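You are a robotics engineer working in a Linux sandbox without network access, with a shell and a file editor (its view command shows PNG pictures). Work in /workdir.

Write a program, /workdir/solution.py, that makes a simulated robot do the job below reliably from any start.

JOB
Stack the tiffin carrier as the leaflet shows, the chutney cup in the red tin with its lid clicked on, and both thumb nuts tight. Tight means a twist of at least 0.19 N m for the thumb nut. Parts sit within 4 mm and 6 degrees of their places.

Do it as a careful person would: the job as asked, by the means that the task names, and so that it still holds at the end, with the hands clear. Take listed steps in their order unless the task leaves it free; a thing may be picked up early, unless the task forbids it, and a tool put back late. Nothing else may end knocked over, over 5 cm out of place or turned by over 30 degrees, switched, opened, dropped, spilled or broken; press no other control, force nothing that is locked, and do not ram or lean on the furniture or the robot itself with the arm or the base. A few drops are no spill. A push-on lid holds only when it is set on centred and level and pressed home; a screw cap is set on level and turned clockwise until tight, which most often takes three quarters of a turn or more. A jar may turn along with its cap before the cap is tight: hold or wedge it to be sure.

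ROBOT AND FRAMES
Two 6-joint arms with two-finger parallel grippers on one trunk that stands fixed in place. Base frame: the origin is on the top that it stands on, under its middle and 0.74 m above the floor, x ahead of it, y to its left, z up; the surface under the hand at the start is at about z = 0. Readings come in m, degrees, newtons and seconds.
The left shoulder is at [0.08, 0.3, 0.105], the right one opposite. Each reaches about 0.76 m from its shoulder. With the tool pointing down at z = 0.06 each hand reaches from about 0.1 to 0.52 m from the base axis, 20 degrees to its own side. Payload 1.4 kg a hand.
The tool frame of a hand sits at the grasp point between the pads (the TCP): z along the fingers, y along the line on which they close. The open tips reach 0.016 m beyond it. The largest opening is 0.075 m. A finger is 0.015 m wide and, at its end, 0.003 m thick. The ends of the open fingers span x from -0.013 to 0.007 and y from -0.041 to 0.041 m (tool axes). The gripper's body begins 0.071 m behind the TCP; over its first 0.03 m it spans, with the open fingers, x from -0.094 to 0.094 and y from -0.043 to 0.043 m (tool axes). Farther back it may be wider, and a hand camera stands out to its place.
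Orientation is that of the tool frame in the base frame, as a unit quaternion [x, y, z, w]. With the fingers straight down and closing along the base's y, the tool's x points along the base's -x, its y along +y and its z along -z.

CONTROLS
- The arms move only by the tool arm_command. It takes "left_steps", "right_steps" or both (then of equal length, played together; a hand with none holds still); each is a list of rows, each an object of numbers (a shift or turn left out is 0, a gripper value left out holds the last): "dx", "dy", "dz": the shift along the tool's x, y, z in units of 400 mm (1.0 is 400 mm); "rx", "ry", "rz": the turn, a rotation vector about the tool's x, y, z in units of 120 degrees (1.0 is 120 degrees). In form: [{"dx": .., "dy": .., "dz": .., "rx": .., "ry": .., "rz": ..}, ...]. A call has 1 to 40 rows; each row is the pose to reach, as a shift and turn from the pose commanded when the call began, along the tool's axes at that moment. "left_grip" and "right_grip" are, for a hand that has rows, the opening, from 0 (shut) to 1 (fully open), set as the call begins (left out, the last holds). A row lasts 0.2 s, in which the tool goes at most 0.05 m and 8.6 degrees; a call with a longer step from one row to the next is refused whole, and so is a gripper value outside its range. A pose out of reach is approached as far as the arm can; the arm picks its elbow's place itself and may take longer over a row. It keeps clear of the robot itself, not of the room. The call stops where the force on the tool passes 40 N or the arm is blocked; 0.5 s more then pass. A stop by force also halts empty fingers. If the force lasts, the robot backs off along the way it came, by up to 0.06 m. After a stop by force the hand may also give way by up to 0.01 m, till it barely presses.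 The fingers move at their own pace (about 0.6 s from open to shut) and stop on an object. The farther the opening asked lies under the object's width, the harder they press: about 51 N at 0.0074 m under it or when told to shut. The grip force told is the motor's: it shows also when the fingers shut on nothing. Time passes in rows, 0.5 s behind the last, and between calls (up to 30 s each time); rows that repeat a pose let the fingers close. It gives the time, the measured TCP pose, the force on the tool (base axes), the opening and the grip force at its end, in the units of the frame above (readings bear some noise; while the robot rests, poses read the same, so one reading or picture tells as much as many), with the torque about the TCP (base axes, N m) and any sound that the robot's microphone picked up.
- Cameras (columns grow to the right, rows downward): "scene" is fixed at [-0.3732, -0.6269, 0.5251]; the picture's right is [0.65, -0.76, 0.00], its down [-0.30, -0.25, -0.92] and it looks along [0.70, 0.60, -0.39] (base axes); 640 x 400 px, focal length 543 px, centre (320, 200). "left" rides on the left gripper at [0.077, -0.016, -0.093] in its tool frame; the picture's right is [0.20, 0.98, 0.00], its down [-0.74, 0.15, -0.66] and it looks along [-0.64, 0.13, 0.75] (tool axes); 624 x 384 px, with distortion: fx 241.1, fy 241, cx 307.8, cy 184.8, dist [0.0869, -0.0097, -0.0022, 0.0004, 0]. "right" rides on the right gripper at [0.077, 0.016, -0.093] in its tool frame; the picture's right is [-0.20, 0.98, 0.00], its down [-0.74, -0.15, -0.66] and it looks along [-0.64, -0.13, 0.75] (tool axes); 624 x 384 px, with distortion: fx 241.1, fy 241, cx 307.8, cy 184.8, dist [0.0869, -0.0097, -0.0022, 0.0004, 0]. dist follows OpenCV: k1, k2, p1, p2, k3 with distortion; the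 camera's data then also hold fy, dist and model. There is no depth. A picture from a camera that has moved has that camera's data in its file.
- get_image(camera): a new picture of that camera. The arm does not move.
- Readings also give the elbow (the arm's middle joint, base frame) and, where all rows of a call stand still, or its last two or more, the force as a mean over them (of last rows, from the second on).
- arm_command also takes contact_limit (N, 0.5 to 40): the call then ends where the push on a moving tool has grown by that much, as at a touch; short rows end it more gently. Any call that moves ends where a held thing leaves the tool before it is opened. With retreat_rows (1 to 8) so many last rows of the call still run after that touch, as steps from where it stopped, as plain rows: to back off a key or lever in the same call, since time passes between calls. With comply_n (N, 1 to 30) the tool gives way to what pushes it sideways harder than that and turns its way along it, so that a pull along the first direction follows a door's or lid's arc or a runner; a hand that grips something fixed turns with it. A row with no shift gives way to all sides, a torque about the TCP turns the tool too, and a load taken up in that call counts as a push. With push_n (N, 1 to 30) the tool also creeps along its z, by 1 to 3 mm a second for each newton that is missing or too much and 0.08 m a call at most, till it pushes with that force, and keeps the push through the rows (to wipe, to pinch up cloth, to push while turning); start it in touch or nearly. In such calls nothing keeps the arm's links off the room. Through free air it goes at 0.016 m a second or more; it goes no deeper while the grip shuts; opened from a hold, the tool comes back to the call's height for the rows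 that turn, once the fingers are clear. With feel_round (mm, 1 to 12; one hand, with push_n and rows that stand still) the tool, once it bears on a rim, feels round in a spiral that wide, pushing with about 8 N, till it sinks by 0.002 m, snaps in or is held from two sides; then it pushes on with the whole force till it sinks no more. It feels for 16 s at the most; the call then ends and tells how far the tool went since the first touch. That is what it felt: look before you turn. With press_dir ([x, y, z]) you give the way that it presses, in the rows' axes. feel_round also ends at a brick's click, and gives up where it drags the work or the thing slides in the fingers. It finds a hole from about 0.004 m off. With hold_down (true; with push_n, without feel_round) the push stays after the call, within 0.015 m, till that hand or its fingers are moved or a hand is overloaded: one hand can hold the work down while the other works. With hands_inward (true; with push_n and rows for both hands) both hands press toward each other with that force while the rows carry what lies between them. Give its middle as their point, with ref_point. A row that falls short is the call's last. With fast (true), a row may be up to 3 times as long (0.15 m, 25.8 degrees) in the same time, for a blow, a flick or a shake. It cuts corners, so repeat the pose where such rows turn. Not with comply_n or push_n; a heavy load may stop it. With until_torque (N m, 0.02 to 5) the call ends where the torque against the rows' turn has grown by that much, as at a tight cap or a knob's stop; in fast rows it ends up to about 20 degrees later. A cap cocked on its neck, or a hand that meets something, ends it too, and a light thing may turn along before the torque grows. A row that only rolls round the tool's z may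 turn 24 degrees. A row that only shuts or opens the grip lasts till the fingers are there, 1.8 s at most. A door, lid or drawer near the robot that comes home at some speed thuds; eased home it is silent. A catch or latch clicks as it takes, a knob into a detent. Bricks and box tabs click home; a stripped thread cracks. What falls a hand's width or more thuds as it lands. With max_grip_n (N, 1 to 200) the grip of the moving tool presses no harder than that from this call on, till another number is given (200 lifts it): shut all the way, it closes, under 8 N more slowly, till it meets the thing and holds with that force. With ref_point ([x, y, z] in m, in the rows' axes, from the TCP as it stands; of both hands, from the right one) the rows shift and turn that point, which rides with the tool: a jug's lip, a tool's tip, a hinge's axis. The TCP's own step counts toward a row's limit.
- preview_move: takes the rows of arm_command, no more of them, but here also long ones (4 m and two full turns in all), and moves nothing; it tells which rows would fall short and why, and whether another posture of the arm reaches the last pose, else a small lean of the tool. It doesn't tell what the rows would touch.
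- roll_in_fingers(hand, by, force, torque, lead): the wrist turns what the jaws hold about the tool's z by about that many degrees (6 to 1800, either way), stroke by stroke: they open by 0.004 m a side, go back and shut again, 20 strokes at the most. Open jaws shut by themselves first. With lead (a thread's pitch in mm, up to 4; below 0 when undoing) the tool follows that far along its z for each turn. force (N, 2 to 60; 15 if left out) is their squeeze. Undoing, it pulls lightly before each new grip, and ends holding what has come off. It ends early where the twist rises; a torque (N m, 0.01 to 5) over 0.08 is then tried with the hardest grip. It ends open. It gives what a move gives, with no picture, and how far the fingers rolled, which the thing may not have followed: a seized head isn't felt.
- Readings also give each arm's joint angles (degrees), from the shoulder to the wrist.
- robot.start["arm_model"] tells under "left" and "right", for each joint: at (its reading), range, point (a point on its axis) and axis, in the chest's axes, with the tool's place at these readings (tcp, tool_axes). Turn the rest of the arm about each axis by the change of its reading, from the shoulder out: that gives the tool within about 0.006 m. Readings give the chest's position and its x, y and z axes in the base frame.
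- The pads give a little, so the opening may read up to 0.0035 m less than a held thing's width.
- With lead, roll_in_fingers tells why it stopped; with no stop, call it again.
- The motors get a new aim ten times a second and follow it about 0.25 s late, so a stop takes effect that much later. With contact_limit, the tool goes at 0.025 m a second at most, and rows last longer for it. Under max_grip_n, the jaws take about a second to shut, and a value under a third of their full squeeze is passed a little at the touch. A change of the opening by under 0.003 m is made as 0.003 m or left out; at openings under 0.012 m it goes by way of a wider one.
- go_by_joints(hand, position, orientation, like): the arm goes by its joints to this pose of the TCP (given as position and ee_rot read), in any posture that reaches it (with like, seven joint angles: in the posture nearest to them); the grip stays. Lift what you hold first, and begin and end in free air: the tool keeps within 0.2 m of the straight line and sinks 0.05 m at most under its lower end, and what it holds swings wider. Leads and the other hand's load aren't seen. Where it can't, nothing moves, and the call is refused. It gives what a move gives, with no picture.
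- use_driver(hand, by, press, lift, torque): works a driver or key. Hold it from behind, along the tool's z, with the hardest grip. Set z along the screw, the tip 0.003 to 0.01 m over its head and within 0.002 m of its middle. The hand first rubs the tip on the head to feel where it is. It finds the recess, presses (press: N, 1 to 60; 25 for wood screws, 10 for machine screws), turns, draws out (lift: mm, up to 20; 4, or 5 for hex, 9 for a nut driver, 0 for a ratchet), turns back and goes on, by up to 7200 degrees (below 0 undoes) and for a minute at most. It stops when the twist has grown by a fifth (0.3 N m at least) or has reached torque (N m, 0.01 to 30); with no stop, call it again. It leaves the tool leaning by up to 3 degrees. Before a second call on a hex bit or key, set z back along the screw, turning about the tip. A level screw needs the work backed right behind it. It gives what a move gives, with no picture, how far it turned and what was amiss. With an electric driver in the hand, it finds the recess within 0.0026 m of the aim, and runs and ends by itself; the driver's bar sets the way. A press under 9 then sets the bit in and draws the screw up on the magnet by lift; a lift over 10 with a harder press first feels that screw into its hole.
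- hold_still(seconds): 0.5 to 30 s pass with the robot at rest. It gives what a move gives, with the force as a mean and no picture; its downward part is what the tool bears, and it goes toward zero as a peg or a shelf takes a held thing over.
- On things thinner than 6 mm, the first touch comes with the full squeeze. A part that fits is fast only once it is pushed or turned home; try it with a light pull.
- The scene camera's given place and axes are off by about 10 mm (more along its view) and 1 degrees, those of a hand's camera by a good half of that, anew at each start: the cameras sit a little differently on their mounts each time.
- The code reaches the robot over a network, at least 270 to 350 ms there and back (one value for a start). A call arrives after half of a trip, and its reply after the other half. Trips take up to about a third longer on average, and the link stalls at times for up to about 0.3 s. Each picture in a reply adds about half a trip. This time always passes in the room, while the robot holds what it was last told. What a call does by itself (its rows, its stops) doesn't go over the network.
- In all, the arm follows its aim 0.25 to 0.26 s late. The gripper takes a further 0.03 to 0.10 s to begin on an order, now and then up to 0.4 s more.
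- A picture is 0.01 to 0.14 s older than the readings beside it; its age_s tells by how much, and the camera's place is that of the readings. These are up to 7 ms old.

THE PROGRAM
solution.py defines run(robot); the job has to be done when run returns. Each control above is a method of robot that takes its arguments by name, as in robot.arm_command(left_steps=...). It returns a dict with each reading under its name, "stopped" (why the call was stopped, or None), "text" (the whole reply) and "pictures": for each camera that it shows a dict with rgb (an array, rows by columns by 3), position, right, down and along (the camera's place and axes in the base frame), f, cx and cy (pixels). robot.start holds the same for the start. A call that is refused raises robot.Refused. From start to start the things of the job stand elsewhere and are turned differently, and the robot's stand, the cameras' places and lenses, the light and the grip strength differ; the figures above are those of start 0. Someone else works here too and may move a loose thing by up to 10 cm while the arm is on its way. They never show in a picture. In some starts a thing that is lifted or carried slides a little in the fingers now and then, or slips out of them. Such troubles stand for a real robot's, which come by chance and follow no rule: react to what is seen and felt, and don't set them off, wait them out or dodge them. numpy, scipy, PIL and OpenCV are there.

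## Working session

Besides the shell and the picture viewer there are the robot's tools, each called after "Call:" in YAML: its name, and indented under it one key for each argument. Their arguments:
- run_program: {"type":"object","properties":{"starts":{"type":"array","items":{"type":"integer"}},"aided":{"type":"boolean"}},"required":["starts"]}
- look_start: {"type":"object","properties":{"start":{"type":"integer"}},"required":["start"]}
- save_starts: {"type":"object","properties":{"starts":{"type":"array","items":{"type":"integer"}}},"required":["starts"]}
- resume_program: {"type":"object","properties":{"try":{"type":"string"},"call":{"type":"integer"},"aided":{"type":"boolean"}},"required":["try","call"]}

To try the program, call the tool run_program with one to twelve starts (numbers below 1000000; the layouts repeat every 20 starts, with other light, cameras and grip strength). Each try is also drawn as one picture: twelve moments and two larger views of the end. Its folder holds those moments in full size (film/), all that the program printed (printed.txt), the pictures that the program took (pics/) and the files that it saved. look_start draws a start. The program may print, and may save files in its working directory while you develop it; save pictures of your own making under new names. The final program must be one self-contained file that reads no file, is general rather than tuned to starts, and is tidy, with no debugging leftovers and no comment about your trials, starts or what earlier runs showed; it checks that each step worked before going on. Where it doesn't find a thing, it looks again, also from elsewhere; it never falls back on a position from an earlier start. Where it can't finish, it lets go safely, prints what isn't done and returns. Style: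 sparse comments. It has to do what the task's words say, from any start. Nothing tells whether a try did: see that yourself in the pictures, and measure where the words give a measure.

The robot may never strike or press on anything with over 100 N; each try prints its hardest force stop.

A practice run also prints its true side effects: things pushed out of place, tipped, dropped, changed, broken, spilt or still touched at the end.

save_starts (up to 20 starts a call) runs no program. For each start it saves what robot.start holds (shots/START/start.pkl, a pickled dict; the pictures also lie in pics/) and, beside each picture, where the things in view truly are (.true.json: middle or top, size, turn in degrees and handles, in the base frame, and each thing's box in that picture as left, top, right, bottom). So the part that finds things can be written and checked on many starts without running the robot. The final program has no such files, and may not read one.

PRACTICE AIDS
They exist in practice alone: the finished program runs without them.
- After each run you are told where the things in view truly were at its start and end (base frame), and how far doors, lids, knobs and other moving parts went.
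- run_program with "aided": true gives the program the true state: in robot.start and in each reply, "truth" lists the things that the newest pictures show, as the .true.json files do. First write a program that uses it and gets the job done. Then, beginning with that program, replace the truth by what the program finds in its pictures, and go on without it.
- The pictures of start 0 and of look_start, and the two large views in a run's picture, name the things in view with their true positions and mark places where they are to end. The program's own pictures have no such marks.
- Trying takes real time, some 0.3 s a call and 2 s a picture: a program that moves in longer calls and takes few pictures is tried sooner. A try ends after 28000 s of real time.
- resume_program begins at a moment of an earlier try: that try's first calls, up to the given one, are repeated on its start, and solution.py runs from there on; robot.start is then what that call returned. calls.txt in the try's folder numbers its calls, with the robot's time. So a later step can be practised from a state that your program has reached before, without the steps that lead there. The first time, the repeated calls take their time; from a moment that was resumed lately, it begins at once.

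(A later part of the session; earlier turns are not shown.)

```bash
cd /workdir && grep -nE "wound|twisted|setback|note|short" runs/020_start0/trace.txt | awk '$2>610' | grep -v flip | sed -E 's/ +/ /g' | cut -c1-230 | head -70
```

```text
597: 614 1448.4 note sweeps [(-0.066, -10, -65, 50), (0.066, -265, -320, 50)]
602: 625 1482.7 wound l h 207.6 [314, 24, 208, 222, 96, 0] F[-1.9 0.8 0.7] Tz 0.09 o 26.4 g 15 r h 207.8 [446, 16, 208, 222, 77, 0] F[4.7 2.6 1.8] Tz 0.09 o 25.6 g 7 | frame [380.3 19.7 0.2 -0.4 1. ] [380, 20, 0, 213, 177, 0]
603: 628 1490.5 wound l h 207.4 [315, 18, 208, 222, 44, 0] F[-2.2 -0.1 0.4] Tz 0.11 o 25.6 g 7 r h 207.7 [446, 2, 208, 222, 38, 0] F[4.6 0.7 2.7] Tz 0.11 o 25.4 g 10 | frame [385.4 17.5 0.5 -1.5 0.8] [381, 10, 0, 213, 173, 0]
604: 631 1498.2 wound l h 207.4 [313, 19, 207, 222, -11, 0] F[-3.4 0.9 0.2] Tz 0.08 o 26.4 g 14 r h 207.5 [443, -2, 208, 222, 36, 0] F[5.1 2.3 2.5] Tz 0.08 o 24.8 g 0 | frame [381.9 9.9 0.5 -6.6 0.8] [378, 9, 0, 213, 171, 0]
605: 634 1506.0 wound l h 207.1 [311, 19, 207, 222, -64, 0] F[-3.2 1.2 -1.3] Tz 0.12 o 25.6 g 7 r h 207.5 [441, -5, 207, 222, -20, 0] F[5.2 2.8 3.4] Tz 0.10 o 25.8 g 11 | frame [382.1 6.1 0.6 -7.8 0.7] [376, 7, 0, 213, 169, 0]
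606: 637 1513.9 wound l h 207.1 [309, 22, 207, 222, -116, 0] F[-2.9 -0.8 0.3] Tz 0.09 o 26.4 g 13 r h 207.3 [437, -10, 207, 222, -69, 0] F[5.2 1.1 2.6] Tz 0.09 o 25.6 g 8 | frame [378.6 6.6 0.6 -10.7 0.6] [373, 6, 0, 213, 166, 0]
607: 640 1522.0 wound l h 206.7 [309, 21, 207, 222, -171, 0] F[-2.1 0.2 -0.9] Tz 0.09 o 25.6 g 6 r h 207.1 [437, -11, 207, 222, -123, 0] F[3.1 1. 2. ] Tz 0.12 o 26.2 g 14 | frame [377. 4.6 0.7 -13.5 0.6] [373, 5, 0, 213, 166, 0]
608: 643 1529.6 wound l h 206.7 [309, 22, 207, 221, 134, 0] F[-3.3 0.6 -0.9] Tz 0.11 o 26.4 g 15 r h 207.0 [437, -12, 207, 222, -174, 0] F[3.7 1.4 3.3] Tz 0.14 o 25.6 g 6 | frame [374.9 5. 0.7 -14.1 0.6] [373, 5, 0, 213, 165, 0]
609: 646 1537.1 wound l h 206.4 [308, 21, 207, 221, 80, 0] F[-2.3 0.9 0.6] Tz 0.10 o 25.2 g 10 r h 206.9 [436, -12, 207, 221, 132, 0] F[4.2 2.4 2.3] Tz 0.12 o 26.2 g 15 | frame [376.4 4.1 0.7 -15.6 0.6] [372, 5, 0, 213, 166, 0]
610: 649 1544.7 wound l h 206.4 [308, 23, 207, 221, 26, 0] F[-2.9 -0.2 -0.8] Tz 0.14 o 26.4 g 15 r h 206.7 [436, -12, 207, 221, 78, 0] F[ 0.8 -0.6 2.8] Tz 0.12 o 25.6 g 7 | frame [374.2 5. 0.7 -14.8 0.6] [372, 5, 0, 213, 165, 0]
611: 652 1552.5 wound l h 206.1 [308, 22, 206, 221, -28, 0] F[-2.5 -0.8 0. ] Tz 0.06 o 25.6 g 6 r h 206.5 [435, -12, 207, 221, 24, 0] F[2.2 0.9 2.7] Tz 0.12 o 26.2 g 14 | frame [375.3 4.3 0.7 -15.6 0.6] [372, 5, 0, 213, 165, 0]
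612: 655 1560.2 wound l h 206.1 [307, 20, 206, 221, -83, 0] F[-2.9 -0.2 -0.3] Tz 0.10 o 26.4 g 14 r h 206.4 [435, -12, 206, 221, -30, 0] F[3.3 1.2 3.4] Tz 0.11 o 25.6 g 6 | frame [373.5 5. 0.7 -15. 0.5] [371, 4, 0, 213, 166, 0]
613: 658 1567.8 wound l h 205.8 [307, 19, 206, 221, -136, 0] F[-3.8 1.1 0.3] Tz 0.09 o 25.6 g 6 r h 206.2 [435, -13, 206, 221, -84, 0] F[3.6 1.2 3.5] Tz 0.06 o 26.2 g 15 | frame [374.6 3.5 0.7 -14.9 0.5] [371, 3, 0, 213, 166, 0]
614: 661 1575.5 wound l h 205.8 [306, 20, 206, 220, 168, 0] F[-2.7 -0.1 -0.1] Tz 0.09 o 26.2 g 15 r h 206.1 [434, -13, 206, 221, -139, 0] F[3.7 0.9 3.4] Tz 0.08 o 25.6 g 6 | frame [373.1 3.6 0.7 -14.3 0.5] [370, 4, 0, 213, 166, 0]
615: 664 1583.1 wound l h 205.5 [306, 17, 206, 220, 115, 0] F[-2.1 -0.9 0.5] Tz 0.07 o 25.6 g 6 r h 205.9 [434, -13, 206, 221, 167, 0] F[3.5 0.8 3.3] Tz 0.08 o 26.0 g 14 | frame [373.4 2.8 0.7 -15.1 0.5] [370, 2, 0, 213, 167, 0]
616: 667 1590.9 wound l h 205.5 [305, 17, 206, 220, 59, 0] F[-3.2 0.8 0.4] Tz 0.10 o 26.2 g 14 r h 205.8 [434, -13, 206, 220, 114, 0] F[2.4 0.9 3.7] Tz 0.06 o 25.4 g 7 | frame [372.8 2. 0.7 -13.9 0.5] [369, 2, 0, 213, 167, 0]
617: 670 1598.7 wound l h 205.1 [305, 17, 205, 220, 7, 0] F[-3.5 0.7 -0.2] Tz 0.13 o 25.6 g 6 r h 205.6 [433, -13, 206, 220, 60, 0] F[3. 1.5 4.2] Tz 0.08 o 26.2 g 14 | frame [373.1 2.4 0.7 -13.6 0.6] [369, 2, 0, 213, 167, 0]
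618: 673 1606.4 wound l h 205.2 [305, 20, 205, 220, -48, 0] F[-3.5 0.1 0. ] Tz 0.11 o 26.2 g 14 r h 205.5 [433, -13, 206, 220, 6, 0] F[2.3 0.4 3.4] Tz 0.10 o 25.6 g 6 | frame [371.6 2.3 0.7 -13.8 0.5] [369, 3, 0, 213, 165, 0]
619: 676 1614.0 wound l h 204.9 [304, 18, 205, 220, -101, 0] F[-4.2 -0.4 0. ] Tz 0.08 o 25.6 g 6 r h 205.3 [433, -13, 205, 220, -48, 0] F[3.3 1. 3.4] Tz 0.14 o 26.2 g 15 | frame [372.3 2.3 0.7 -14.9 0.5] [369, 2, 0, 213, 166, 0]
620: 679 1621.8 wound l h 204.9 [304, 19, 205, 220, -157, 0] F[-3.9 0.1 0.5] Tz 0.11 o 26.2 g 15 r h 205.2 [432, -14, 205, 220, -102, 0] F[3.7 1.8 3. ] Tz 0.10 o 25.6 g 6 | frame [371.1 2.1 0.7 -14.4 0.5] [368, 3, 0, 213, 166, 0]
621: 682 1629.4 wound l h 204.6 [304, 17, 205, 219, 151, 0] F[-3.7 -1.1 -0.7] Tz 0.07 o 25.6 g 6 r h 205.0 [432, -14, 205, 220, -158, 0] F[1.9 1.8 1.3] Tz 0.14 o 26.2 g 14 | frame [371.4 1.8 0.7 -14.9 0.5] [368, 1, 0, 213, 167, 0]
622: 685 1637.1 wound l h 204.6 [302, 19, 205, 219, 95, 0] F[-3.2 1. -0.5] Tz 0.10 o 26.2 g 14 r h 204.9 [430, -14, 205, 219, 150, 0] F[1.5 1.3 3.8] Tz 0.10 o 25.6 g 5 | frame [369.7 2.5 0.7 -13.4 0.5] [366, 2, 0, 213, 165, 0]
623: 688 1644.7 wound l h 204.3 [302, 19, 205, 219, 43, 0] F[-4. -1.3 0.2] Tz 0.10 o 25.6 g 6 r h 204.7 [430, -14, 205, 219, 97, 0] F[3.5 1.7 3.3] Tz 0.08 o 26.2 g 14 | frame [369.3 2. 0.7 -15.1 0.5] [366, 2, 0, 213, 165, 0]
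624: 691 1652.6 wound l h 204.3 [302, 18, 204, 219, -12, 0] F[-3. 0.3 0.2] Tz 0.13 o 26.4 g 15 r h 204.6 [430, -13, 205, 219, 42, 0] F[3.9 1.7 3.4] Tz 0.06 o 25.4 g 6 | frame [367.8 3.5 0.7 -14.4 0.5] [366, 2, 0, 213, 166, 0]
625: 694 1660.3 wound l h 203.9 [301, 17, 204, 219, -65, 0] F[-4.2 0. 0.4] Tz 0.08 o 25.6 g 7 r h 204.4 [430, -14, 205, 219, -11, 0] F[2.6 1.8 4.6] Tz 0.07 o 26.2 g 14 | frame [369.2 2.5 0.7 -14.3 0.5] [365, 2, 0, 213, 167, 0]
626: 697 1668.0 wound l h 204.0 [301, 19, 204, 219, -120, 0] F[-3.6 -0.7 1.3] Tz 0.09 o 26.4 g 14 r h 204.3 [429, -13, 204, 219, -66, 0] F[2.3 1.5 3.3] Tz 0.09 o 25.6 g 7 | frame [367.4 2.3 0.7 -13.6 0.5] [365, 3, 0, 213, 166, 0]
627: 700 1675.6 wound l h 203.6 [301, 18, 204, 218, -173, 0] F[-3.5 1.7 -0.5] Tz 0.13 o 25.6 g 6 r h 204.1 [429, -14, 204, 219, -119, 0] F[3.9 1.6 3.9] Tz 0.09 o 26.2 g 14 | frame [367.7 2. 0.7 -14.5 0.5] [365, 2, 0, 213, 166, 0]
628: 703 1683.3 wound l h 203.6 [300, 20, 204, 219, 131, 0] F[-2.5 0.4 -1.3] Tz 0.09 o 26.4 g 14 r h 204.0 [427, -14, 204, 219, -174, 0] F[1.5 0.4 3.5] Tz 0.08 o 25.4 g 6 | frame [366. 3.1 0.7 -13.8 0.5] [363, 3, 0, 213, 165, 0]
629: 706 1690.8 wound l h 203.3 [299, 19, 204, 218, 79, 0] F[-4. 0.4 -2.2] Tz 0.09 o 25.6 g 6 r h 203.8 [427, -14, 204, 218, 132, 0] F[3. 1.3 3.2] Tz 0.09 o 26.2 g 14 | frame [365.9 2.6 0.7 -15.2 0.5] [363, 2, 0, 213, 165, 0]
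630: 709 1698.5 wound l h 203.3 [298, 19, 204, 218, 23, 0] F[-4.1 0.1 -0.5] Tz 0.10 o 26.4 g 13 r h 203.6 [426, -14, 204, 218, 78, 0] F[1.7 0.7 3.6] Tz 0.08 o 25.6 g 6 | frame [364.8 2.9 0.7 -15.1 0.5] [362, 2, 0, 214, 165, 0]
631: 712 1706.2 wound l h 203.0 [297, 16, 203, 218, -29, 0] F[-3.6 0.9 -0.7] Tz 0.12 o 25.6 g 6 r h 203.5 [425, -15, 204, 218, 22, 0] F[3.2 1.2 4. ] Tz 0.10 o 26.2 g 15 | frame [364. 0.7 0.7 -14.8 0.5] [361, 1, 0, 213, 166, 0]
632: 715 1713.8 wound l h 203.0 [296, 18, 203, 218, -84, 0] F[-3.3 -0.1 -0.7] Tz 0.09 o 26.4 g 15 r h 203.3 [423, -16, 203, 218, -30, 0] F[4.1 0.8 2.9] Tz 0.11 o 25.4 g 6 | frame [361.3 0.9 0.7 -14. 0.5] [359, 1, 0, 213, 165, 0]
633: 718 1721.5 wound l h 202.6 [295, 17, 203, 218, -137, 0] F[-3.4 0.3 -0.2] Tz 0.11 o 25.6 g 7 r h 203.2 [423, -16, 203, 218, -83, 0] F[3.5 1.8 3.2] Tz 0.08 o 26.2 g 14 | frame [361.8 1.2 0.8 -15.1 0.5] [359, 0, 0, 213, 166, 0]
634: 721 1729.3 wound l h 202.6 [294, 17, 203, 218, 167, 0] F[-3.8 0.8 0.2] Tz 0.07 o 26.2 g 14 r h 203.0 [422, -16, 203, 218, -138, 0] F[2.3 0.6 3.6] Tz 0.11 o 25.6 g 6 | frame [361.5 0.7 0.8 -14.8 0.5] [358, 0, 0, 214, 166, 0]
635: 724 1737.0 wound l h 202.2 [293, 17, 203, 217, 115, 0] F[-2.7 0.1 0.3] Tz 0.10 o 25.6 g 6 r h 202.9 [421, -17, 203, 218, 168, 0] F[2.2 1.1 3.4] Tz 0.08 o 26.2 g 14 | frame [360.4 -0.7 0.8 -14.7 0.5] [357, 0, 0, 213, 165, 0]
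636: 727 1744.8 wound l h 202.1 [294, 18, 203, 217, 115, 0] F[-0.7 -1.2 0. ] Tz 0.08 o 25.2 g 11 r h 202.6 [421, -16, 203, 217, 114, 0] F[1.9 1. 4.5] Tz 0.09 o 25.6 g 7 | frame [360.1 -0.6 0.8 -14.6 0.5] [357, 1, 0, 213, 165, 0]
637: 730 1752.3 wound l h 202.0 [294, 19, 203, 217, 114, 0] F[-0.5 -2.2 0.2] Tz 0.01 o 25.2 g 11 r h 202.5 [421, -16, 203, 217, 61, 0] F[2.8 1.1 3.1] Tz 0.12 o 26.2 g 14 | frame [360.1 -0.7 0.8 -15. 0.5] [357, 1, 0, 213, 164, 0]
638: 733 1760.1 wound l h 202.0 [294, 20, 203, 217, 113, 0] F[-2.2 0.6 -0.3] Tz 0.08 o 25.2 g 11 r h 202.4 [421, -16, 203, 217, 6, 0] F[2.1 0. 2.6] Tz 0.09 o 25.6 g 6 | frame [360. 0.4 0.8 -15.9 0.5] [357, 2, 0, 213, 164, 0]
639: 738 1770.7 note friction [[0.08, 0.09, 0.08], [0.05, 0.11, 0.07]]
640: 742 1779.6 note twisted | l by 36 tw -0.01 sur 0.00 h 202.0 F[ 2.1 -6. 1.5] Tz 0.06 o 25.8 g 51 | r by 36 tw 0.01 sur 0.00 h 202.3 F[5.4 2.6 2.5] Tz 0.07 o 25.8 g 51
641: 743 1782.2 note twisted | l by 19 tw 0.02 sur 0.00 h 202.0 F[-2.1 -0.5 0.3] Tz 0.09 o 25.8 g 51 | r by 19 tw 0.04 sur 0.00 h 202.3 F[4.5 1. 1.5] Tz 0.11 o 25.8 g 51
642: 747 1791.1 note twisted | l by 34 tw 0.05 sur 0.00 h 201.8 F[ 0.5 -4. 2. ] Tz 0.12 o 25.0 g 50 | r by 31 tw 0.05 sur 0.00 h 202.2 F[5.3 3.7 2.5] Tz 0.11 o 24.8 g 52
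643: 748 1793.8 note twisted | l by 20 tw 0.01 sur 0.00 h 201.8 F[-4.2 1.6 0. ] Tz 0.08 o 24.8 g 51 | r by 24 tw 0.05 sur 0.00 h 202.1 F[4.4 1.6 2.3] Tz 0.12 o 24.8 g 51
644: 752 1802.5 note twisted | l by 30 tw 0.02 sur 0.00 h 201.9 F[ 1.1 -5.3 2.7] Tz 0.09 o 25.8 g 52 | r by 30 tw 0.03 sur 0.00 h 202.1 F[5.2 2.5 2.9] Tz 0.09 o 25.6 g 51
645: 753 1805.4 note twisted | l by 25 tw 0.05 sur 0.00 h 201.8 F[-3.2 0.4 -1.1] Tz 0.12 o 25.8 g 51 | r by 26 tw 0.06 sur 0.00 h 202.0 F[3.9 2.5 2.4] Tz 0.14 o 25.6 g 51
646: 757 1814.2 note twisted | l by 30 tw 0.05 sur 0.00 h 201.7 F[-0.9 -2.8 1.3] Tz 0.12 o 24.8 g 50 | r by 28 tw 0.09 sur 0.00 h 202.0 F[4.5 1.2 3.1] Tz 0.15 o 24.6 g 52
647: 758 1817.0 note twisted | l by 25 tw 0.08 sur 0.00 h 201.6 F[-3.2 1.9 0.2] Tz 0.15 o 24.8 g 51 | r by 25 tw 0.21 sur 0.00 h 201.9 F[4.2 1. 3.3] Tz 0.28 o 24.6 g 52
648: 762 1825.8 note twisted | l by 27 tw 0.07 sur 0.00 h 201.6 F[ 2.9 -3.3 0.4] Tz 0.15 o 25.8 g 51 | r by 10 tw 0.16 sur 0.00 h 201.9 F[5.2 0. 4. ] Tz 0.21 o 25.6 g 51
649: 763 1828.6 note twisted | l by 27 tw 0.18 sur 0.00 h 201.6 F[-1.3 0.6 1.1] Tz 0.26 o 25.8 g 51 | r by 10 tw 0.07 sur 0.00 h 201.9 F[ 4.1 -0.6 2.7] Tz 0.13 o 24.6 g 51
650: 764 1830.7 note twisted | l by 6 tw 0.17 sur 0.00 h 201.5 F[-2.7 2.3 0.2] Tz 0.25 o 25.8 g 51 | r by 10 tw 0.27 sur 0.05 h 201.9 F[ 3.9 -1.3 3. ] Tz 0.33 o 24.6 g 51
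651: 765 1832.7 note twisted | l by 0 tw -0.21 sur 0.00 h 201.5 F[ 4.4 -0.6 2.6] Tz -0.11 o 25.8 g 51 | r by 8 tw 0.32 sur 0.15 h 201.9 F[ 3.9 -0.8 3.9] Tz 0.38 o 24.6 g 50
652: 768 1838.5 setback the fingers didn't get the nuts
657: 773 1843.1 note sweeps [(-0.066, -24, -92, 55), (0.066, -264, -332, 50)]
661: 786 1871.5 note friction [[0.08, 0.05, 0.12], [0.12, 0.05, 0.03]]
662: 790 1879.7 note twisted | l by 14 tw 0.19 sur 0.00 h 201.8 F[-0.2 -1.7 1.7] Tz 0.26 o 25.8 g 51 | r by 8 tw 0.26 sur 0.04 h 201.6 F[ 4.9 -1.1 4.6] Tz 0.30 o 24.6 g 51
663: 791 1881.9 note twisted | l by 13 tw 0.25 sur 0.03 h 201.7 F[ 0.1 -0.8 3.2] Tz 0.33 o 25.8 g 51 | r by 8 tw 0.37 sur 0.18 h 201.6 F[ 4.9 -2.6 4.9] Tz 0.41 o 24.6 g 51
664: 792 1883.9 note twisted | l by 8 tw 0.27 sur 0.08 h 201.7 F[ 1. -1.2 2.7] Tz 0.35 o 25.8 g 51 | r by 0 tw 0.08 sur 0.18 h 201.6 F[-3.2 -5.2 0.2] Tz 0.16 o 24.6 g 51
666: 795 1888.9 setback the fingers didn't get the nuts
677: 803 1903.5 note sweeps [(-0.066, -43, -97, 60), (0.066, -278, -332, 45)]
681: 817 1937.0 note friction [[0.08, 0.11, 0.11], [0.09, 0.08, 0.07]]
682: 821 1944.8 note twisted | l by 8 tw 0.18 sur 0.00 h 201.9 F[ 0.4 -1.3 3.2] Tz 0.28 o 25.2 g 51 | r by 8 tw 0.29 sur 0.07 h 201.4 F[ 4.9 -1.6 3.8] Tz 0.35 o 24.6 g 51
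683: 822 1946.8 note twisted | l by 8 tw 0.27 sur 0.05 h 201.9 F[-3.3 1.3 0.4] Tz 0.36 o 25.2 g 51 | r by 0 tw 0.02 sur 0.07 h 201.4 F[-4. -3.8 0.9] Tz 0.11 o 24.6 g 51
684: 823 1948.8 note twisted | l by 8 tw 0.31 sur 0.14 h 201.9 F[-3.4 0.9 -0.3] Tz 0.40 o 25.2 g 51 | r by 0 tw -0.04 sur 0.07 h 201.4 F[-3.6 -3.2 -0.4] Tz 0.05 o 24.6 g 51
685: 827 1955.5 note twisted | l by 8 tw 0.12 sur 0.00 h 201.9 F[ 0.4 -2. 2.2] Tz 0.21 o 25.6 g 51 | r by 8 tw 0.17 sur 0.00 h 201.4 F[4.8 1.1 2.5] Tz 0.23 o 24.6 g 51
686: 828 1957.6 note twisted | l by 8 tw -0.10 sur 0.00 h 201.9 F[-1.6 2.7 -0.1] Tz 0.00 o 25.2 g 51 | r by 8 tw 0.31 sur 0.09 h 201.4 F[4.5 0.2 3.6] Tz 0.37 o 24.6 g 51
687: 829 1959.6 note twisted | l by 8 tw 0.29 sur 0.07 h 201.9 F[-2.5 1. 0.2] Tz 0.38 o 24.6 g 51 | r by 0 tw -0.25 sur 0.09 h 201.4 F[-6.3 -1.8 -1.4] Tz -0.15 o 24.6 g 50
688: 830 1961.6 note twisted | l by 8 tw 0.33 sur 0.18 h 201.8 F[-2.3 0.7 0.9] Tz 0.42 o 24.6 g 51 | r by 0 tw -0.15 sur 0.09 h 201.4 F[-5.9 -3.1 -2.3] Tz -0.05 o 24.6 g 51
689: 831 1961.6 note truth [302, 26, 202, 217, 148, 0] [400, -62, 202, 216, 105, 0] [351, -18, 0, 213, 138, 0]
690: 835 1967.2 note truth [301, 25, 202, 217, 147, 0] [399, -64, 202, 216, 105, 0] [350, -20, 0, 213, 138, 0]
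691: 836 1969.7 note probe | l -49.1 tw 0.12 F[ 1.8 -2.1 3.6] Tz 0.22 o 25.6 g 52 | r -283.9 tw -0.01 F[4.1 1.1 3.3] Tz 0.05 o 0.0 g 40
```

```bash
cd /workdir && grep -E "SNAP" runs/020_start3/trace.txt | tail -3; grep -nE "wound|twisted|setback|note (sw|fr|tr)|short" runs/020_start3/trace.txt | grep -v flip | sed -E 's/ +/ /g' | cut -c1-230 | tail -62 | head -58
```

```text
 476 1081.6 SNAP first thumb nut 476
 515 1172.8 SNAP second thumb nut 515
 555 1285.4 SNAP tightening the nuts 555
345: 445 1027.9 setback the handle doesn't go in
442: 559 1292.5 note sweeps [(-0.066, -10, -110, 55), (0.066, -275, -375, 35)]
445: 570 1320.6 wound l h 207.5 [354, -20, 208, 222, -157, 0] F[-6.3 1.1 -0.9] Tz 0.11 o 25.9 g 16 r h 207.2 [362, -151, 208, 222, 151, 0] F[-2.8 -3.3 -0.8] Tz 0.12 o 26.2 g 16 | frame [358.6 -85.5 0.7 -86.7 0.6] [358, -85, 0, 213
446: 573 1330.9 wound l h 207.2 [354, -19, 207, 222, 106, 0] F[-6.2 0.6 -0.5] Tz 0.07 o 25.4 g 8 r h 207.0 [361, -151, 207, 222, 57, 0] F[-0.9 -4.3 -0.3] Tz 0.10 o 25.2 g 12 | frame [358.9 -85.8 0.8 -86.9 0.6] [358, -85, 0, 213, -
447: 576 1341.3 wound l h 207.0 [355, -18, 207, 222, 3, 0] F[-6.1 1.7 0.6] Tz 0.13 o 25.7 g 12 r h 206.8 [362, -150, 207, 222, -45, 0] F[-1.8 -3.3 0.1] Tz 0.11 o 25.7 g 15 | frame [358.2 -85. 0.8 -87.8 0.6] [358, -84, 0, 213, -87,
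448: 579 1351.6 wound l h 206.7 [356, -18, 207, 221, -99, 0] F[-6.6 2.2 0.5] Tz 0.08 o 25.9 g 16 r h 206.5 [360, -150, 207, 221, -146, 0] F[-2.3 -3.8 -0.2] Tz 0.13 o 26.2 g 14 | frame [359.4 -85.2 0.8 -87.7 0.6] [358, -84, 0, 213,
449: 582 1362.4 wound l h 206.4 [354, -17, 206, 221, 163, 0] F[-6.9 2.7 0.2] Tz 0.06 o 26.2 g 16 r h 206.3 [361, -149, 206, 221, 114, 0] F[-1.6 -3.4 -1.1] Tz 0.11 o 26.2 g 16 | frame [358.2 -83.8 0.8 -88.9 0.6] [358, -83, 0, 213, 
450: 585 1372.7 wound l h 206.2 [352, -18, 206, 221, 69, 0] F[-6.9 0.7 -0.2] Tz 0.08 o 25.2 g 13 r h 206.1 [361, -150, 206, 221, 22, 0] F[-1.5 -3.3 0.1] Tz 0.15 o 25.2 g 14 | frame [359.1 -84.2 0.8 -87.7 0.6] [356, -84, 0, 213, -8
451: 588 1383.0 wound l h 206.0 [352, -18, 206, 220, -28, 0] F[-6.9 1.2 -0.5] Tz 0.05 o 25.9 g 16 r h 205.9 [360, -149, 206, 220, -81, 0] F[-2.2 -4.6 0.1] Tz 0.11 o 25.7 g 15 | frame [357. -84. 0.9 -87.7 0.6] [356, -84, 0, 213, -8
452: 591 1393.3 wound l h 205.7 [352, -18, 206, 220, -128, 0] F[-6.8 0.7 0.6] Tz 0.10 o 26.2 g 16 r h 205.7 [359, -150, 206, 220, 178, 0] F[-2.4 -3.7 -0.2] Tz 0.11 o 26.2 g 16 | frame [357.6 -85. 0.9 -87.5 0.6] [356, -84, 0, 213, 
453: 594 1403.7 wound l h 205.5 [352, -17, 205, 220, 141, 0] F[-6.6 0.4 -0.6] Tz 0.08 o 25.4 g 13 r h 205.4 [360, -149, 205, 220, 79, 0] F[-2. -4.2 -0.7] Tz 0.14 o 26.2 g 16 | frame [356.1 -84.6 0.9 -88.5 0.6] [356, -83, 0, 213, -
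454: 597 1413.9 wound l h 205.2 [353, -17, 205, 220, 37, 0] F[-6.6 2.7 -0.2] Tz 0.07 o 25.4 g 16 r h 205.2 [358, -149, 205, 220, -14, 0] F[-2.1 -3.7 -0.4] Tz 0.12 o 25.2 g 12 | frame [357.1 -84.2 0.9 -87.4 0.6] [356, -83, 0, 213, 
455: 600 1424.4 wound l h 204.9 [353, -17, 205, 219, -63, 0] F[-6.1 0.4 -0.2] Tz 0.09 o 25.9 g 16 r h 204.9 [358, -149, 205, 219, -115, 0] F[-2.2 -4.3 -3.8] Tz 0.09 o 25.7 g 15 | frame [355.5 -83.8 0.9 -88.6 0.6] [355, -83, 0, 213
456: 603 1435.0 wound l h 204.7 [352, -17, 205, 219, -162, 0] F[-6. 2.2 -0.1] Tz 0.08 o 26.2 g 15 r h 204.7 [357, -149, 205, 219, 144, 0] F[-1.7 -3.8 -0.5] Tz 0.11 o 26.2 g 16 | frame [356. -84.9 0.9 -88. 0.6] [354, -83, 0, 213, -
458: 606 1445.2 wound l h 204.4 [352, -17, 204, 219, 105, 0] F[-6.1 2.4 0. ] Tz 0.08 o 25.2 g 14 r h 204.4 [357, -149, 204, 219, 47, 0] F[-2.5 -3. -0.5] Tz 0.12 o 25.9 g 15 | frame [354.9 -84. 0.9 -88.6 0.6] [354, -83, 0, 213, -88
459: 609 1455.5 wound l h 204.2 [352, -17, 204, 219, 3, 0] F[-6.8 1.5 0.1] Tz 0.07 o 25.7 g 15 r h 204.2 [356, -149, 204, 219, -49, 0] F[-2.7 -2. 0.1] Tz 0.10 o 25.4 g 8 | frame [355.3 -85.1 0.9 -88.5 0.6] [354, -83, 0, 213, -88, 
461: 612 1465.8 wound l h 203.9 [351, -17, 204, 218, -98, 0] F[-6.8 2.1 -0.4] Tz 0.08 o 26.2 g 16 r h 203.9 [356, -149, 204, 218, -151, 0] F[-2.4 -3.9 -0.1] Tz 0.13 o 25.9 g 15 | frame [354.4 -84.3 0.9 -88.6 0.6] [354, -83, 0, 213
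462: 615 1476.1 wound l h 203.7 [351, -18, 203, 218, 165, 0] F[-6.4 1.8 0.1] Tz 0.07 o 26.2 g 15 r h 203.7 [355, -150, 203, 218, 110, 0] F[-2.5 -3.3 -0.1] Tz 0.12 o 26.2 g 16 | frame [354.3 -85.3 0.9 -88.3 0.6] [353, -84, 0, 213, 
463: 618 1486.5 wound l h 203.4 [351, -18, 203, 218, 71, 0] F[-5.8 0.9 -0.5] Tz 0.06 o 25.4 g 8 r h 203.3 [355, -150, 203, 218, 20, 0] F[-1.9 -4.9 0.1] Tz 0.09 o 25.2 g 12 | frame [353. -84.4 1. -89. 0.6] [353, -84, 0, 213, -88, 0
464: 621 1496.9 wound l h 203.1 [351, -18, 203, 217, -31, 0] F[-6.9 2.8 -0.7] Tz 0.05 o 25.7 g 14 r h 203.2 [354, -150, 203, 217, -84, 0] F[-1.8 -2.7 -0.7] Tz 0.11 o 25.4 g 14 | frame [353.6 -85.6 1. -88.6 0.6] [352, -84, 0, 213, 
466: 624 1507.2 wound l h 202.9 [351, -18, 203, 217, -130, 0] F[-6.1 1.9 -0.5] Tz 0.07 o 26.2 g 16 r h 202.8 [354, -150, 203, 217, 176, 0] F[-2.2 -3.9 0.4] Tz 0.10 o 25.9 g 15 | frame [352.4 -84.8 1. -89.6 0.6] [352, -84, 0, 213, 
467: 627 1517.5 wound l h 202.6 [351, -19, 202, 217, 135, 0] F[-6.6 1.8 -0.3] Tz 0.05 o 25.9 g 14 r h 202.5 [352, -150, 202, 217, 78, 0] F[-2.3 -2.3 0.3] Tz 0.10 o 26.2 g 16 | frame [353.2 -85.3 1. -89.3 0.6] [351, -85, 0, 213, -8
469: 630 1527.8 wound l h 202.3 [353, -18, 202, 217, 35, 0] F[-6. 0.7 0.2] Tz 0.14 o 25.4 g 10 r h 202.2 [352, -150, 202, 217, -14, 0] F[-2. -4.2 -0.1] Tz 0.17 o 25.2 g 12 | frame [352.4 -85.2 1. -89.8 0.6] [352, -84, 0, 213, -90,
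470: 635 1541.9 note friction [[0.04, 0.1, 0.11], [0.11, 0.1, 0.08]]
471: 639 1551.9 note twisted | l by 36 tw 0.21 sur 0.00 h 202.2 F[ 3.9 -5.9 0.8] Tz 0.28 o 25.2 g 56 | r by 36 tw 0.18 sur 0.00 h 202.0 F[ 1.4 -0.3 3.7] Tz 0.27 o 25.2 g 56
472: 640 1554.2 note twisted | l by 10 tw 0.23 sur 0.01 h 202.1 F[-1.6 -0.2 -0.1] Tz 0.30 o 25.2 g 56 | r by 14 tw 0.21 sur 0.00 h 202.0 F[ 0.9 -1.1 4.5] Tz 0.30 o 25.2 g 56
473: 641 1556.5 note twisted | l by 8 tw 0.22 sur 0.01 h 202.1 F[-1.5 -0.3 -0.5] Tz 0.29 o 25.2 g 56 | r by 10 tw 0.32 sur 0.10 h 201.9 F[ 0.3 -0.1 4.5] Tz 0.42 o 25.2 g 56
474: 642 1558.6 note twisted | l by 8 tw 0.30 sur 0.09 h 202.1 F[-2.4 0.3 0.9] Tz 0.37 o 25.2 g 56 | r by 0 tw -0.10 sur 0.10 h 201.9 F[-4.3 0.7 4.9] Tz 0.01 o 25.2 g 57
476: 646 1566.5 note twisted | l by 8 tw 0.06 sur 0.00 h 202.1 F[ 0.8 -3.2 2.6] Tz 0.13 o 25.0 g 56 | r by 8 tw -0.01 sur 0.00 h 201.9 F[2.8 0.2 1.9] Tz 0.08 o 25.0 g 56
477: 647 1568.6 note twisted | l by 8 tw 0.23 sur 0.01 h 202.0 F[ 3.8 -5. 1.8] Tz 0.29 o 24.7 g 56 | r by 8 tw 0.15 sur 0.00 h 201.9 F[2.7 0.8 1.8] Tz 0.24 o 24.7 g 56
478: 648 1570.6 note twisted | l by 8 tw 0.27 sur 0.06 h 202.0 F[ 4.1 -6.7 0.9] Tz 0.33 o 24.7 g 56 | r by 8 tw 0.14 sur 0.00 h 201.9 F[0.4 1.3 1.8] Tz 0.24 o 24.7 g 56
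479: 649 1572.7 note twisted | l by 8 tw 0.30 sur 0.14 h 202.0 F[ 5.7 -6.8 1.4] Tz 0.37 o 24.7 g 56 | r by 8 tw 0.24 sur 0.02 h 201.8 F[ 0.7 -0.3 2.3] Tz 0.33 o 24.7 g 56
480: 650 1574.8 note twisted | l by 0 tw -0.07 sur 0.14 h 202.0 F[ 4.1 -1.9 -1.9] Tz 0.01 o 24.7 g 56 | r by 8 tw 0.31 sur 0.10 h 201.8 F[1.8 0.5 3.8] Tz 0.40 o 24.7 g 56
481: 651 1574.8 note truth [373, -26, 202, 217, -33, 0] [332, -151, 202, 216, -89, 0] [352, -89, 0, 213, -108, 0]
482: 655 1580.6 note truth [385, -31, 202, 216, -41, 0] [337, -154, 202, 216, -92, 0] [361, -92, 0, 213, -111, 0]
484: 657 1583.2 note truth [397, -34, 202, 216, -47, 0] [336, -152, 202, 216, -99, 0] [366, -93, 0, 213, -117, 0]
486: 659 1585.8 note truth [406, -36, 202, 217, -52, 0] [336, -148, 202, 217, -104, 0] [371, -92, 0, 213, -122, 0]
488: 661 1588.4 note truth [416, -40, 202, 217, -57, 0] [336, -145, 202, 217, -110, 0] [376, -92, 0, 214, -127, 0]
490: 663 1591.0 note truth [425, -45, 203, 218, -62, 1] [337, -144, 202, 217, -115, 1] [380, -93, 0, 215, -132, 1]
492: 665 1593.6 note truth [433, -50, 203, 218, -66, 1] [337, -141, 202, 217, -120, 1] [385, -94, -1, 215, -136, 1]
494: 667 1596.2 note truth [440, -56, 204, 219, -70, 1] [339, -140, 202, 217, -125, 1] [389, -96, -1, 216, -140, 1]
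496: 669 1598.8 note truth [446, -62, 203, 219, -74, 1] [339, -139, 202, 217, -129, 1] [392, -98, -1, 216, -144, 1]
498: 671 1601.4 note truth [452, -69, 204, 219, -78, 1] [340, -138, 202, 217, -134, 1] [396, -101, -1, 216, -148, 1]
500: 673 1604.0 note truth [458, -76, 204, 219, -82, 1] [341, -137, 202, 218, -138, 1] [399, -104, -1, 217, -152, 1]
516: 680 1611.2 setback the carrier is out of sight
538: 688 1630.9 note sweeps [(-0.066, -20, -104, 60), (0.066, -280, -364, 35)]
549: 692 1642.6 setback the carrier is out of sight
580: 701 1665.4 setback the first thumb nut isn't in its place
```

```bash
cd /workdir && cp -r src src_020 2>/dev/null; cat tmp/off.py; cat tmp/t8.py; cat tmp/t10.py; grep -h "lifted" runs/0{19,20}_start*/trace.txt | sed -E 's/.*lifted (left|right) ([a-z ]+) off.*open ([0-9.]+).*/\2 \3/' | sort | awk '{v=$NF; $NF=""; a[$0]=a[$0]" "v} END{for(k in a)print k,a[k]}'
```

```text
# offline harness: restore(run,start,snap) then feed(calls)
exec(open('tmp/lib.py').read());use('kin','shapes','things','picture','track','scene','arm','plan','job','dev')
class R:Refused=KeyError
def restore(run,start,snap):
    global L,LG,JOB,sc
    L=load(run,start);r=R();r.start=None;LG=Logger(r);JOB=resume(LG,f'{run:03d}_start{start}',snap);sc=JOB.scene;TRACE.clear()
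    return sc
def feed(calls,things=None):
    for c in calls:
        sc.read(next(L[i][2] for i in range(c,-1,-1) if 'left_position' in L[i][2]))
        for side,p in L[c][2]['pictures'].items():
            LG.truth=L[c][2].get('truth') or [];sc.see(side,dict(p,rgb=cv2.imdecode(p['rgb'],1)),sc.things if things is None else things)
def show(thing,pictures,Ts,half=40,cols=4):
    ims=[]
    for T in Ts:
      for p in pictures:
        C=T if T.ndim==2 else None;C=inv(p.camera)@T;u=p.project(apply(C,[(0,0,thing.height/2)]))[0].astype(int);k=300/(2*half)
        im=cv2.resize(np.pad(p.rgb.astype(np.uint8),((300,300),(300,300),(0,0)))[u[1]+300-half:u[1]+300+half,u[0]+300-half:u[0]+300+half],(300,300),interpolation=cv2.INTER_CUBIC)
        dots(im,p.project(apply(C,p.trace(thing.shape,C,[])[0]))-(u-half),(255,0,255),k,.8);ims.append(im)
    sheet(ims,cols)
exec(open('tmp/off.py').read())
snaps=sorted(int(f.split('_')[-1][:-4]) for f in glob.glob('runs/019_start1/snap_*'));snap=max(s for s in snaps if s<567)
for calls in ([572,574,580],[580,582,586],[645,647,596],[586,594,596],[594,574,572]):
    restore(19,1,snap);nut=[n for n in sc.nuts if n.parent is None][0];nut.lose();sc.focus=[nut];feed(calls);P=sc.album[-3:];t0=time.time()
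    TRACE.clear();ok=sc.find(nut,P[:1],.2);nut.known=False
    if ok and sc.orient(nut,P,[]):sc.review([nut],P)
    print(calls,ok,nut.known,est(nut),nut.pose()[:3,2],tru(nut),round(time.time()-t0,1));print('\n'.join(x[12:] for x in TRACE if 'cand' not in x))
exec(open('tmp/lib.py').read());use('kin','shapes','things','picture')
L=load(20,5);F=pickle.load(open('runs/020_start5/fits.pkl','rb'));flip=shift(0,0,.00915)@turn('x',180)@shift(0,0,-.00915)
D=[]
for c in(92,96,98,100,216,220,222,242,246,248):
    f=[f for f in F if f['call']==c and 'nut' in f['name'] and f['n']>35]
    if f and L[c][0]=='get_image':
        p=next(iter(L[c][2]['pictures'].values()));f=max(f,key=lambda f:f['n']);D.append((c,Picture(dict(p,rgb=cv2.imdecode(p['rgb'],1))),f['C']@flip))
def mk(zs,zb,rb,rc,wb=.6):
    s=Shape();s.tube(NUT_RADIUS,0,zs,NUT_HEIGHT);s.ring(NUT_RADIUS,NUT_HEIGHT);s.ring(NUT_RADIUS,zs);s.tube(rb,0,0,zb,flank=0);s.ring(rb,0);s.ring(rb,zb,weight=wb);s.ring(rc,0,weight=.6);return s
cov=np.diag(spread_of(1.5,2,3,.5)**2)
def ev(x):
    s=mk(*np.array(x)/1000);M=[Match(p,s,C,cov,[],hops=3) for c,p,C in D];return np.mean([m.quality for m in M]),M
x=[5.5,2.5,7.3,4.];best=ev(x)[0];print([d[0] for d in D],best)
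for step in(.6,.6,.3,.3,.15):
    for i in range(4):
        for s in(-step,step):
            y=list(x);y[i]+=s;v=ev(y)[0]
            if v>best:best,x=v,y
    print(np.round(x,2),round(best,3))
ims=[]
for (c,p,C),m in zip(D,ev(x)[1]):
    u=p.project(apply(m.pose(),[(0,0,.007)]))[0].astype(int);h=32;im=cv2.resize(np.pad(p.rgb.astype(np.uint8),((99,99),(99,99),(0,0)))[u[1]+99-h:u[1]+99+h,u[0]+99-h:u[0]+99+h],(256,256),interpolation=cv2.INTER_CUBIC)
    dots(im,p.project(apply(m.pose(),m.points))-(u-h),(255,0,255),4,.8);ims.append(im)
sheet(ims[:5],5)
cup lid   49.8 49.8 49.8 50.0 50.1 50.1 50.2 50.2 50.4
chutney cup   42.0 42.0 42.1 42.2 42.5 42.8 43.2 43.4 43.4
tiffin lid   20.4 20.4 20.4 20.4 20.6 20.6 20.6 20.6
first thumb nut   24.8 24.9 24.9 25.0 25.0 25.0 25.2 25.2 25.4 25.4 25.4 25.7 25.7 25.7 25.8 25.8 25.8 25.9 26.0
blue tin   2.4 3.4 3.5 3.6 3.6 3.6
green tin   2.2 2.4 2.4 2.5 2.7 2.8 3.0 3.1 3.8
second thumb nut   25.0 25.0 25.0 25.4 25.4 25.4 25.6 25.6 25.7 25.9 25.9 26.1 26.1 26.1 26.1 28.9
handle   13.2 13.2 13.2 13.2 13.2 13.2 13.2 13.2
yellow tin   2.4 2.9 3.2 3.2 3.4 3.4
red tin   2.0 2.6 2.8 3.4 3.6 3.6
```

```bash
cd /workdir && cat src/picture.py | sed -n 1,252p
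```

```text
# ---------------------------------------------------------------- pictures

BINS = 8
WORTH = 20
ELITE = 24
RANDOM = np.random.default_rng(0)


def camera_pose(data):
    return pose(Rotation.from_matrix(np.c_[data["right"], data["down"], data["along"]]).as_matrix(), data["position"])


def bin_of(normals):
    return np.round(np.arctan2(normals[:, 1], normals[:, 0]) / np.pi * BINS).astype(int) % BINS


class Edges:
    """The edges of an image, by direction."""

    def __init__(self, tone, grain=None):
        self.slope = [cv2.Scharr(tone, cv2.CV_32F, dx, 1 - dx, scale=1 / 32) for dx in (1, 0)]
        self.grain = grain or max(0.35, float(np.median(np.sqrt((self.slope[0] ** 2).sum(2)))))
        gx, gy = self.slope
        xx, xy, yy = (gx * gx).sum(2), (gx * gy).sum(2), (gy * gy).sum(2)
        self.ridges, self.maps = [], {}
        for a in np.arange(BINS) * np.pi / BINS:
            c, s = float(np.cos(a)), float(np.sin(a))
            power = np.maximum(3.5 * (c * c * xx + 2 * c * s * xy + s * s * yy) - 2.5 * (xx + yy), 0)
            crest = power > 0.6 * cv2.dilate(power, np.ones((3, 3), np.uint8))
            self.ridges.append((100 * self.belief(np.sqrt(power)) * crest).astype(np.uint8))
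        self.ridges = np.array(self.ridges)

    def belief(self, strength):
        return strength ** 2 / (strength ** 2 + (4 * self.grain) ** 2)

    def near(self, reach):
        """For each direction, how much likelier (%) than by chance an edge lies within reach of each pixel."""
        if reach not in self.maps:
            layers = []
            for ridge in self.ridges:
                wide = cv2.dilate(ridge, np.ones((reach | 1,) * 2, np.uint8)).astype(np.float32)
                wide = cv2.GaussianBlur(wide, (0, 0), 0.2 + 0.35 * reach)
                layers.append(wide - 0.8 * cv2.blur(wide, (4 * reach + 13,) * 2))
            self.maps[reach] = np.array(layers).astype(np.int8)
            self.maps[reach][:, (0, -1)] = self.maps[reach][:, :, (0, -1)] = 0
        return self.maps[reach]

    def support(self, pixels, normals, reach):
        maps = self.near(reach)
        u, v = (np.clip(pixels[..., i] + 0.5, 0, maps.shape[2 - i] - 1).astype(np.int32) for i in (0, 1))
        return maps[bin_of(normals), v, u] / np.float32(100)

    def nearest(self, pixels, normals, spread):
        """Like offsets, but coarse, and for many sets of points at once."""
        steps = (np.linspace(-2, 2, 11) * spread).astype(np.float32)
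        rows, columns = self.ridges.shape[1:]
        u, v = (np.clip(pixels[..., i, None] + (0.5 + normals[:, i, None] * steps).astype(np.float32), 0, size - 1).astype(np.int32)
                for i, size in enumerate((columns, rows)))
        votes = self.ridges.take((bin_of(normals)[:, None].astype(np.int32) * rows + v) * columns + u) * (np.exp(-0.5 * (steps / spread) ** 2) / 100)
        votes *= votes
        return votes @ steps / (votes.sum(-1) + 1e-6), np.sqrt(votes.max(-1))

    def offsets(self, pixels, normals, spread):
        """For each point, the way along its normal to the likeliest edge, and the trust in that edge."""
        reach = int(np.ceil(2.5 * spread)) + 2
        steps = np.arange(-reach, reach + 0.1, 0.5)
        gx, gy = (sample(g, pixels[:, None] + steps[:, None] * normals[:, None]) for g in self.slope)
        nx, ny = (normals[:, None, i:i + 1].astype(np.float32) for i in (0, 1))
        s = np.sqrt(np.maximum(((gx * nx + gy * ny) ** 2 - 1.5 * (gy * nx - gx * ny) ** 2).sum(2), 0))
        s = ndimage.gaussian_filter1d(s, 0.8, axis=1)
        a, b, c = s[:, :-2], s[:, 1:-1], s[:, 2:]
        peak = (b > a) & (b >= c)
        at = steps[1:-1] + np.where(peak, 0.25 * (a - c) / np.minimum(a - 2 * b + c, -1e-6), 0)
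        vote = peak * self.belief(b) * (b / (s.max(1, keepdims=True) + 1e-6)) ** 0.5 * np.exp(-0.5 * (at / spread) ** 2)
        best = np.arange(len(vote)), vote.argmax(1)
        return at[best], vote[best]


def sample(image, pixels):
    pixels = pixels.astype(np.float32)
    return cv2.remap(image, pixels[..., 0], pixels[..., 1], cv2.INTER_LINEAR, borderMode=cv2.BORDER_REPLICATE)


class Lens:
    def __init__(self, data):
        self.size = np.array(np.shape(data["rgb"])[1::-1])
        self.focal = float(data["f"]), float(data.get("fy", data["f"]))
        self.centre = float(data["cx"]), float(data["cy"])
        self.dist = [float(k) for k in data.get("dist", np.zeros(5))]

    def project(self, points):
        z = np.maximum(points[..., 2], 1e-3)
        x, y = np.clip(points[..., 0] / z, -2.2, 2.2), np.clip(points[..., 1] / z, -2.2, 2.2)
        k1, k2, p1, p2, k3 = self.dist
        r = x * x + y * y
        radial = 1 + r * (k1 + r * (k2 + r * k3))
        u = x * radial + 2 * p1 * x * y + p2 * (r + 2 * x * x)
        v = y * radial + p1 * (r + 2 * y * y) + 2 * p2 * x * y
        return np.stack([u * self.focal[0] + self.centre[0], v * self.focal[1] + self.centre[1]], -1)

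    def shows(self, points, border=4):
        pixels = self.project(points)
        return (points[..., 2] > 0.015) & ((pixels > border) & (pixels < self.size - 1 - border)).all(-1)


class Picture(Lens):
    def __init__(self, data):
        super().__init__(data)
        self.rgb = cv2.GaussianBlur(np.asarray(data["rgb"], np.float32), (0, 0), 0.7)
        self.tone = 60 * np.log1p(self.rgb / 40)
        self.edges = Edges(self.tone)
        self.blinded = cv2.erode((self.rgb.min(2) > 245).astype(np.uint8), np.ones((7, 7), np.uint8))

    def visible(self, points, shape, C, others):
        """Which points of a shape at C (camera frame) are in plain view."""
        seen = self.shows(apply(C, points))
        u, v = self.project(apply(C, points[seen])).astype(int).T
        seen[seen] = self.blinded[v, u] == 0
        if shape.hides_itself:
            seen[seen] = ~shape.hides(points[seen], inv(C)[:3, 3])
        for other, D in others:
            seen[seen] = ~other.hides(apply(inv(D) @ C, points[seen]), inv(D)[:3, 3], 0.001)
        return seen

    def trace(self, shape, C, others, beyond=0.0):
        """The shape's visible edge points, with their normals in the picture and their weights."""
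        points, tangents, weights = shape.outline(inv(C)[:3, 3])
        seen = norm(points[:, :2], axis=1) >= beyond
        seen[seen] = self.visible(points[seen], shape, C, others)
        points = points[seen]
        along = self.project(apply(C, points + tangents[seen])) - self.project(apply(C, points))
        length = norm(along, axis=1) + 1e-9
        return points, np.c_[-along[:, 1], along[:, 0]] / length[:, None], weights[seen] * np.minimum(length / 4, 1)

    def motion(self, points, normals, C):
        """How far the points move along their normals as C is twisted."""
        pixels = self.project(apply(C, points))
        J = np.stack([((self.project(apply(C, points + e * 1e-5)) - pixels) * normals).sum(1) for e in np.eye(3)], 1) / 1e-5
        return pixels, np.c_[J, np.cross(points, J)]

    def colour_match(self, shape, C, others):
        spots = shape.spots if shape.low_spots is None or unit(inv(C)[:3, 3])[2] > 0.3 else shape.low_spots
        spots = spots[self.visible(spots, shape, C, others)]
        return float(self.coloured(shape, self.project(apply(C, spots))).mean()) if len(spots) > 3 else 0.0

    def coloured(self, shape, pixels):
        colours = sample(self.rgb, pixels[None])
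        if shape.tinted:
            colours = np.average(colours, 1, np.ptp(colours[0], axis=1) ** 2 + 1)[None].astype(np.float32)
        hue, saturation, value = cv2.cvtColor(colours, cv2.COLOR_RGB2HSV)[0].T
        first, last, least, most = COLOURS[shape.colour]
        least = least * np.interp(value, (225, 255), (1, 0.5))
        return ((hue - first) % 360 < last - first) & (saturation >= least) & (saturation <= most)

    def plan_view(self, z):
        """The edges of the plane at height z, seen from above on the table's grid."""
        points = apply(inv(self.camera), np.dstack([GRID, np.full(GRID.shape[:2], z)])).astype(np.float32)
        usable = self.shows(points) & (norm(points, axis=2) < 0.62)
        return Edges(sample(self.tone, self.project(points)), self.edges.grain).near(3) * usable


CELL = 0.002
GRID = np.dstack(np.meshgrid(np.arange(0.0, 0.68, CELL), np.arange(-0.76, 0.76, CELL)))


class Match:
    """A shape fitted to a picture, starting at C, whose twist has the covariance cov."""

    def __init__(self, picture, shape, C, cov, others, reach=np.inf, hops=2):
        self.picture, self.shape, self.start, self.others = picture, shape, C, others
        self.twist, self.amount, self.quality, self.contrast, self.colour, self.surprise = np.zeros(6), 0, 0, 0, 0, 0
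        self.prior = np.linalg.inv(cov)
        if self.retrace() and self.search(np.linalg.cholesky(cov), reach, hops):
            self.refine()

    def pose(self):
        return self.start @ twist(self.twist)

    def score(self):
        return (self.quality - 0.4) * self.amount - 0.5 * self.surprise

    def evidence(self, lenient):
        return (self.contrast - (0.28 if lenient else 0.36)) * np.sqrt(self.amount) * (self.amount > 8)

    def retrace(self):
        self.points, self.normals, self.weights = self.picture.trace(self.shape, self.pose(), self.others)
        self.amount = self.weights.sum()
        return self.amount > 4

    def pixels_at(self, twists, points):
        R = self.start[:3, :3] @ Rotation.from_rotvec(twists[:, 3:]).as_matrix()
        return self.picture.project((points @ R.transpose(0, 2, 1) + apply(self.start, twists[:, :3])[:, None]).astype(np.float32))

    def ranked(self, tries, root, level):
        every = len(self.points) // (150 if level > 1 else 300) + 1
        support = self.picture.edges.support(self.pixels_at(tries @ root.T, self.points[::every]), self.normals[::every], level)
        return tries[np.argsort((tries ** 2).sum(1) * (1 if level > 1 else 0.5) - every * support @ self.weights[::every])]

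    def snap(self, tries, root):
        """Pull each of the tries onto the edges next to it."""
        every = len(self.points) // 150 + 1
        points, normals, weights = self.points[::every], self.normals[::every], self.weights[::every] * every
        J = self.picture.motion(points, normals, self.pose())[1] @ root
        for spread in (4, 3, 2, 1.3, 1):
            offset, trust = self.picture.edges.nearest(self.pixels_at(tries @ root.T, points), normals, spread)
            weighted = (trust * weights / spread ** 2)[..., None] * J
            pull = (weighted * offset[..., None]).sum(1) - tries
            tries = tries + np.linalg.solve(weighted.swapaxes(1, 2) @ J + np.eye(6), pull[..., None])[..., 0]
        return tries

    def search(self, root, reach, hops):
        """Random search on coarse edge maps, then hops from one close fit to the next."""
        J = self.picture.motion(self.points, self.normals, self.start)[1] @ root
        power, axes = np.linalg.eigh(J.T @ (J * self.weights[:, None]) / self.amount)
        pixels, root = np.sqrt(np.maximum(power, 1e-9)), root @ axes
        spread = widest = np.minimum(1.3, reach / pixels)
        best = np.zeros((1, 6))
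        for level in (12, 6, 3):
            if np.prod(np.maximum(1, 6 * spread * pixels / level)) > 800 or level == 3:
                count = int(np.clip(40 * np.prod(np.maximum(1, 3 * spread * pixels / level)), 200, 2500))
                tries = best[RANDOM.integers(len(best), size=count)] + RANDOM.normal(size=(count, 6)) * spread
                best = self.ranked(np.r_[best, tries], root, level)[:ELITE]
                self.twist, spread = root @ best[0], np.minimum(np.minimum(spread, 0.6), 0.4 * level / pixels)
                if not self.retrace():
                    return False
        spin = inv(root)[:, 5] * norm(root[5]) * np.isinf(reach)
        for _ in range(hops):
            best = self.ranked(np.r_[best[:1], self.snap(best, root)], root, 1)
            self.twist = root @ best[0]
            if not self.retrace():
                return False
            steps = RANDOM.normal(size=(ELITE, 6)) * np.minimum(widest, 4 / pixels) * RANDOM.uniform(0.3, 1, (ELITE, 1))
            best = best[0] + np.r_[[np.zeros(6)], steps, np.outer(np.linspace(-3, 3, 12) + RANDOM.normal() * 0.2, spin)]
        return True

    def refine(self):
        for spread in (2.0, 1.5, 1.2, 1.0, 1.0):
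            pixels, J = self.picture.motion(self.points, self.normals, self.pose())
            offset, trust = self.picture.edges.offsets(pixels, self.normals, spread)
            weighted = J * (trust * self.weights / (1 + trust @ self.weights / WORTH))[:, None]
            self.info = weighted.T @ J
            self.pull = weighted.T @ offset + self.info @ self.twist
            self.twist = np.linalg.solve(self.info + self.prior, self.pull)
            if spread == 1.5 and not self.retrace():
                return
        self.quality = float(trust @ self.weights / self.amount)
        self.contrast = float(self.picture.edges.support(pixels, self.normals, 3) @ self.weights / self.amount)
        self.surprise = float(self.twist @ self.prior @ self.twist)
        if self.shape.colour:
            self.colour = self.picture.colour_match(self.shape, self.pose(), self.others)
```

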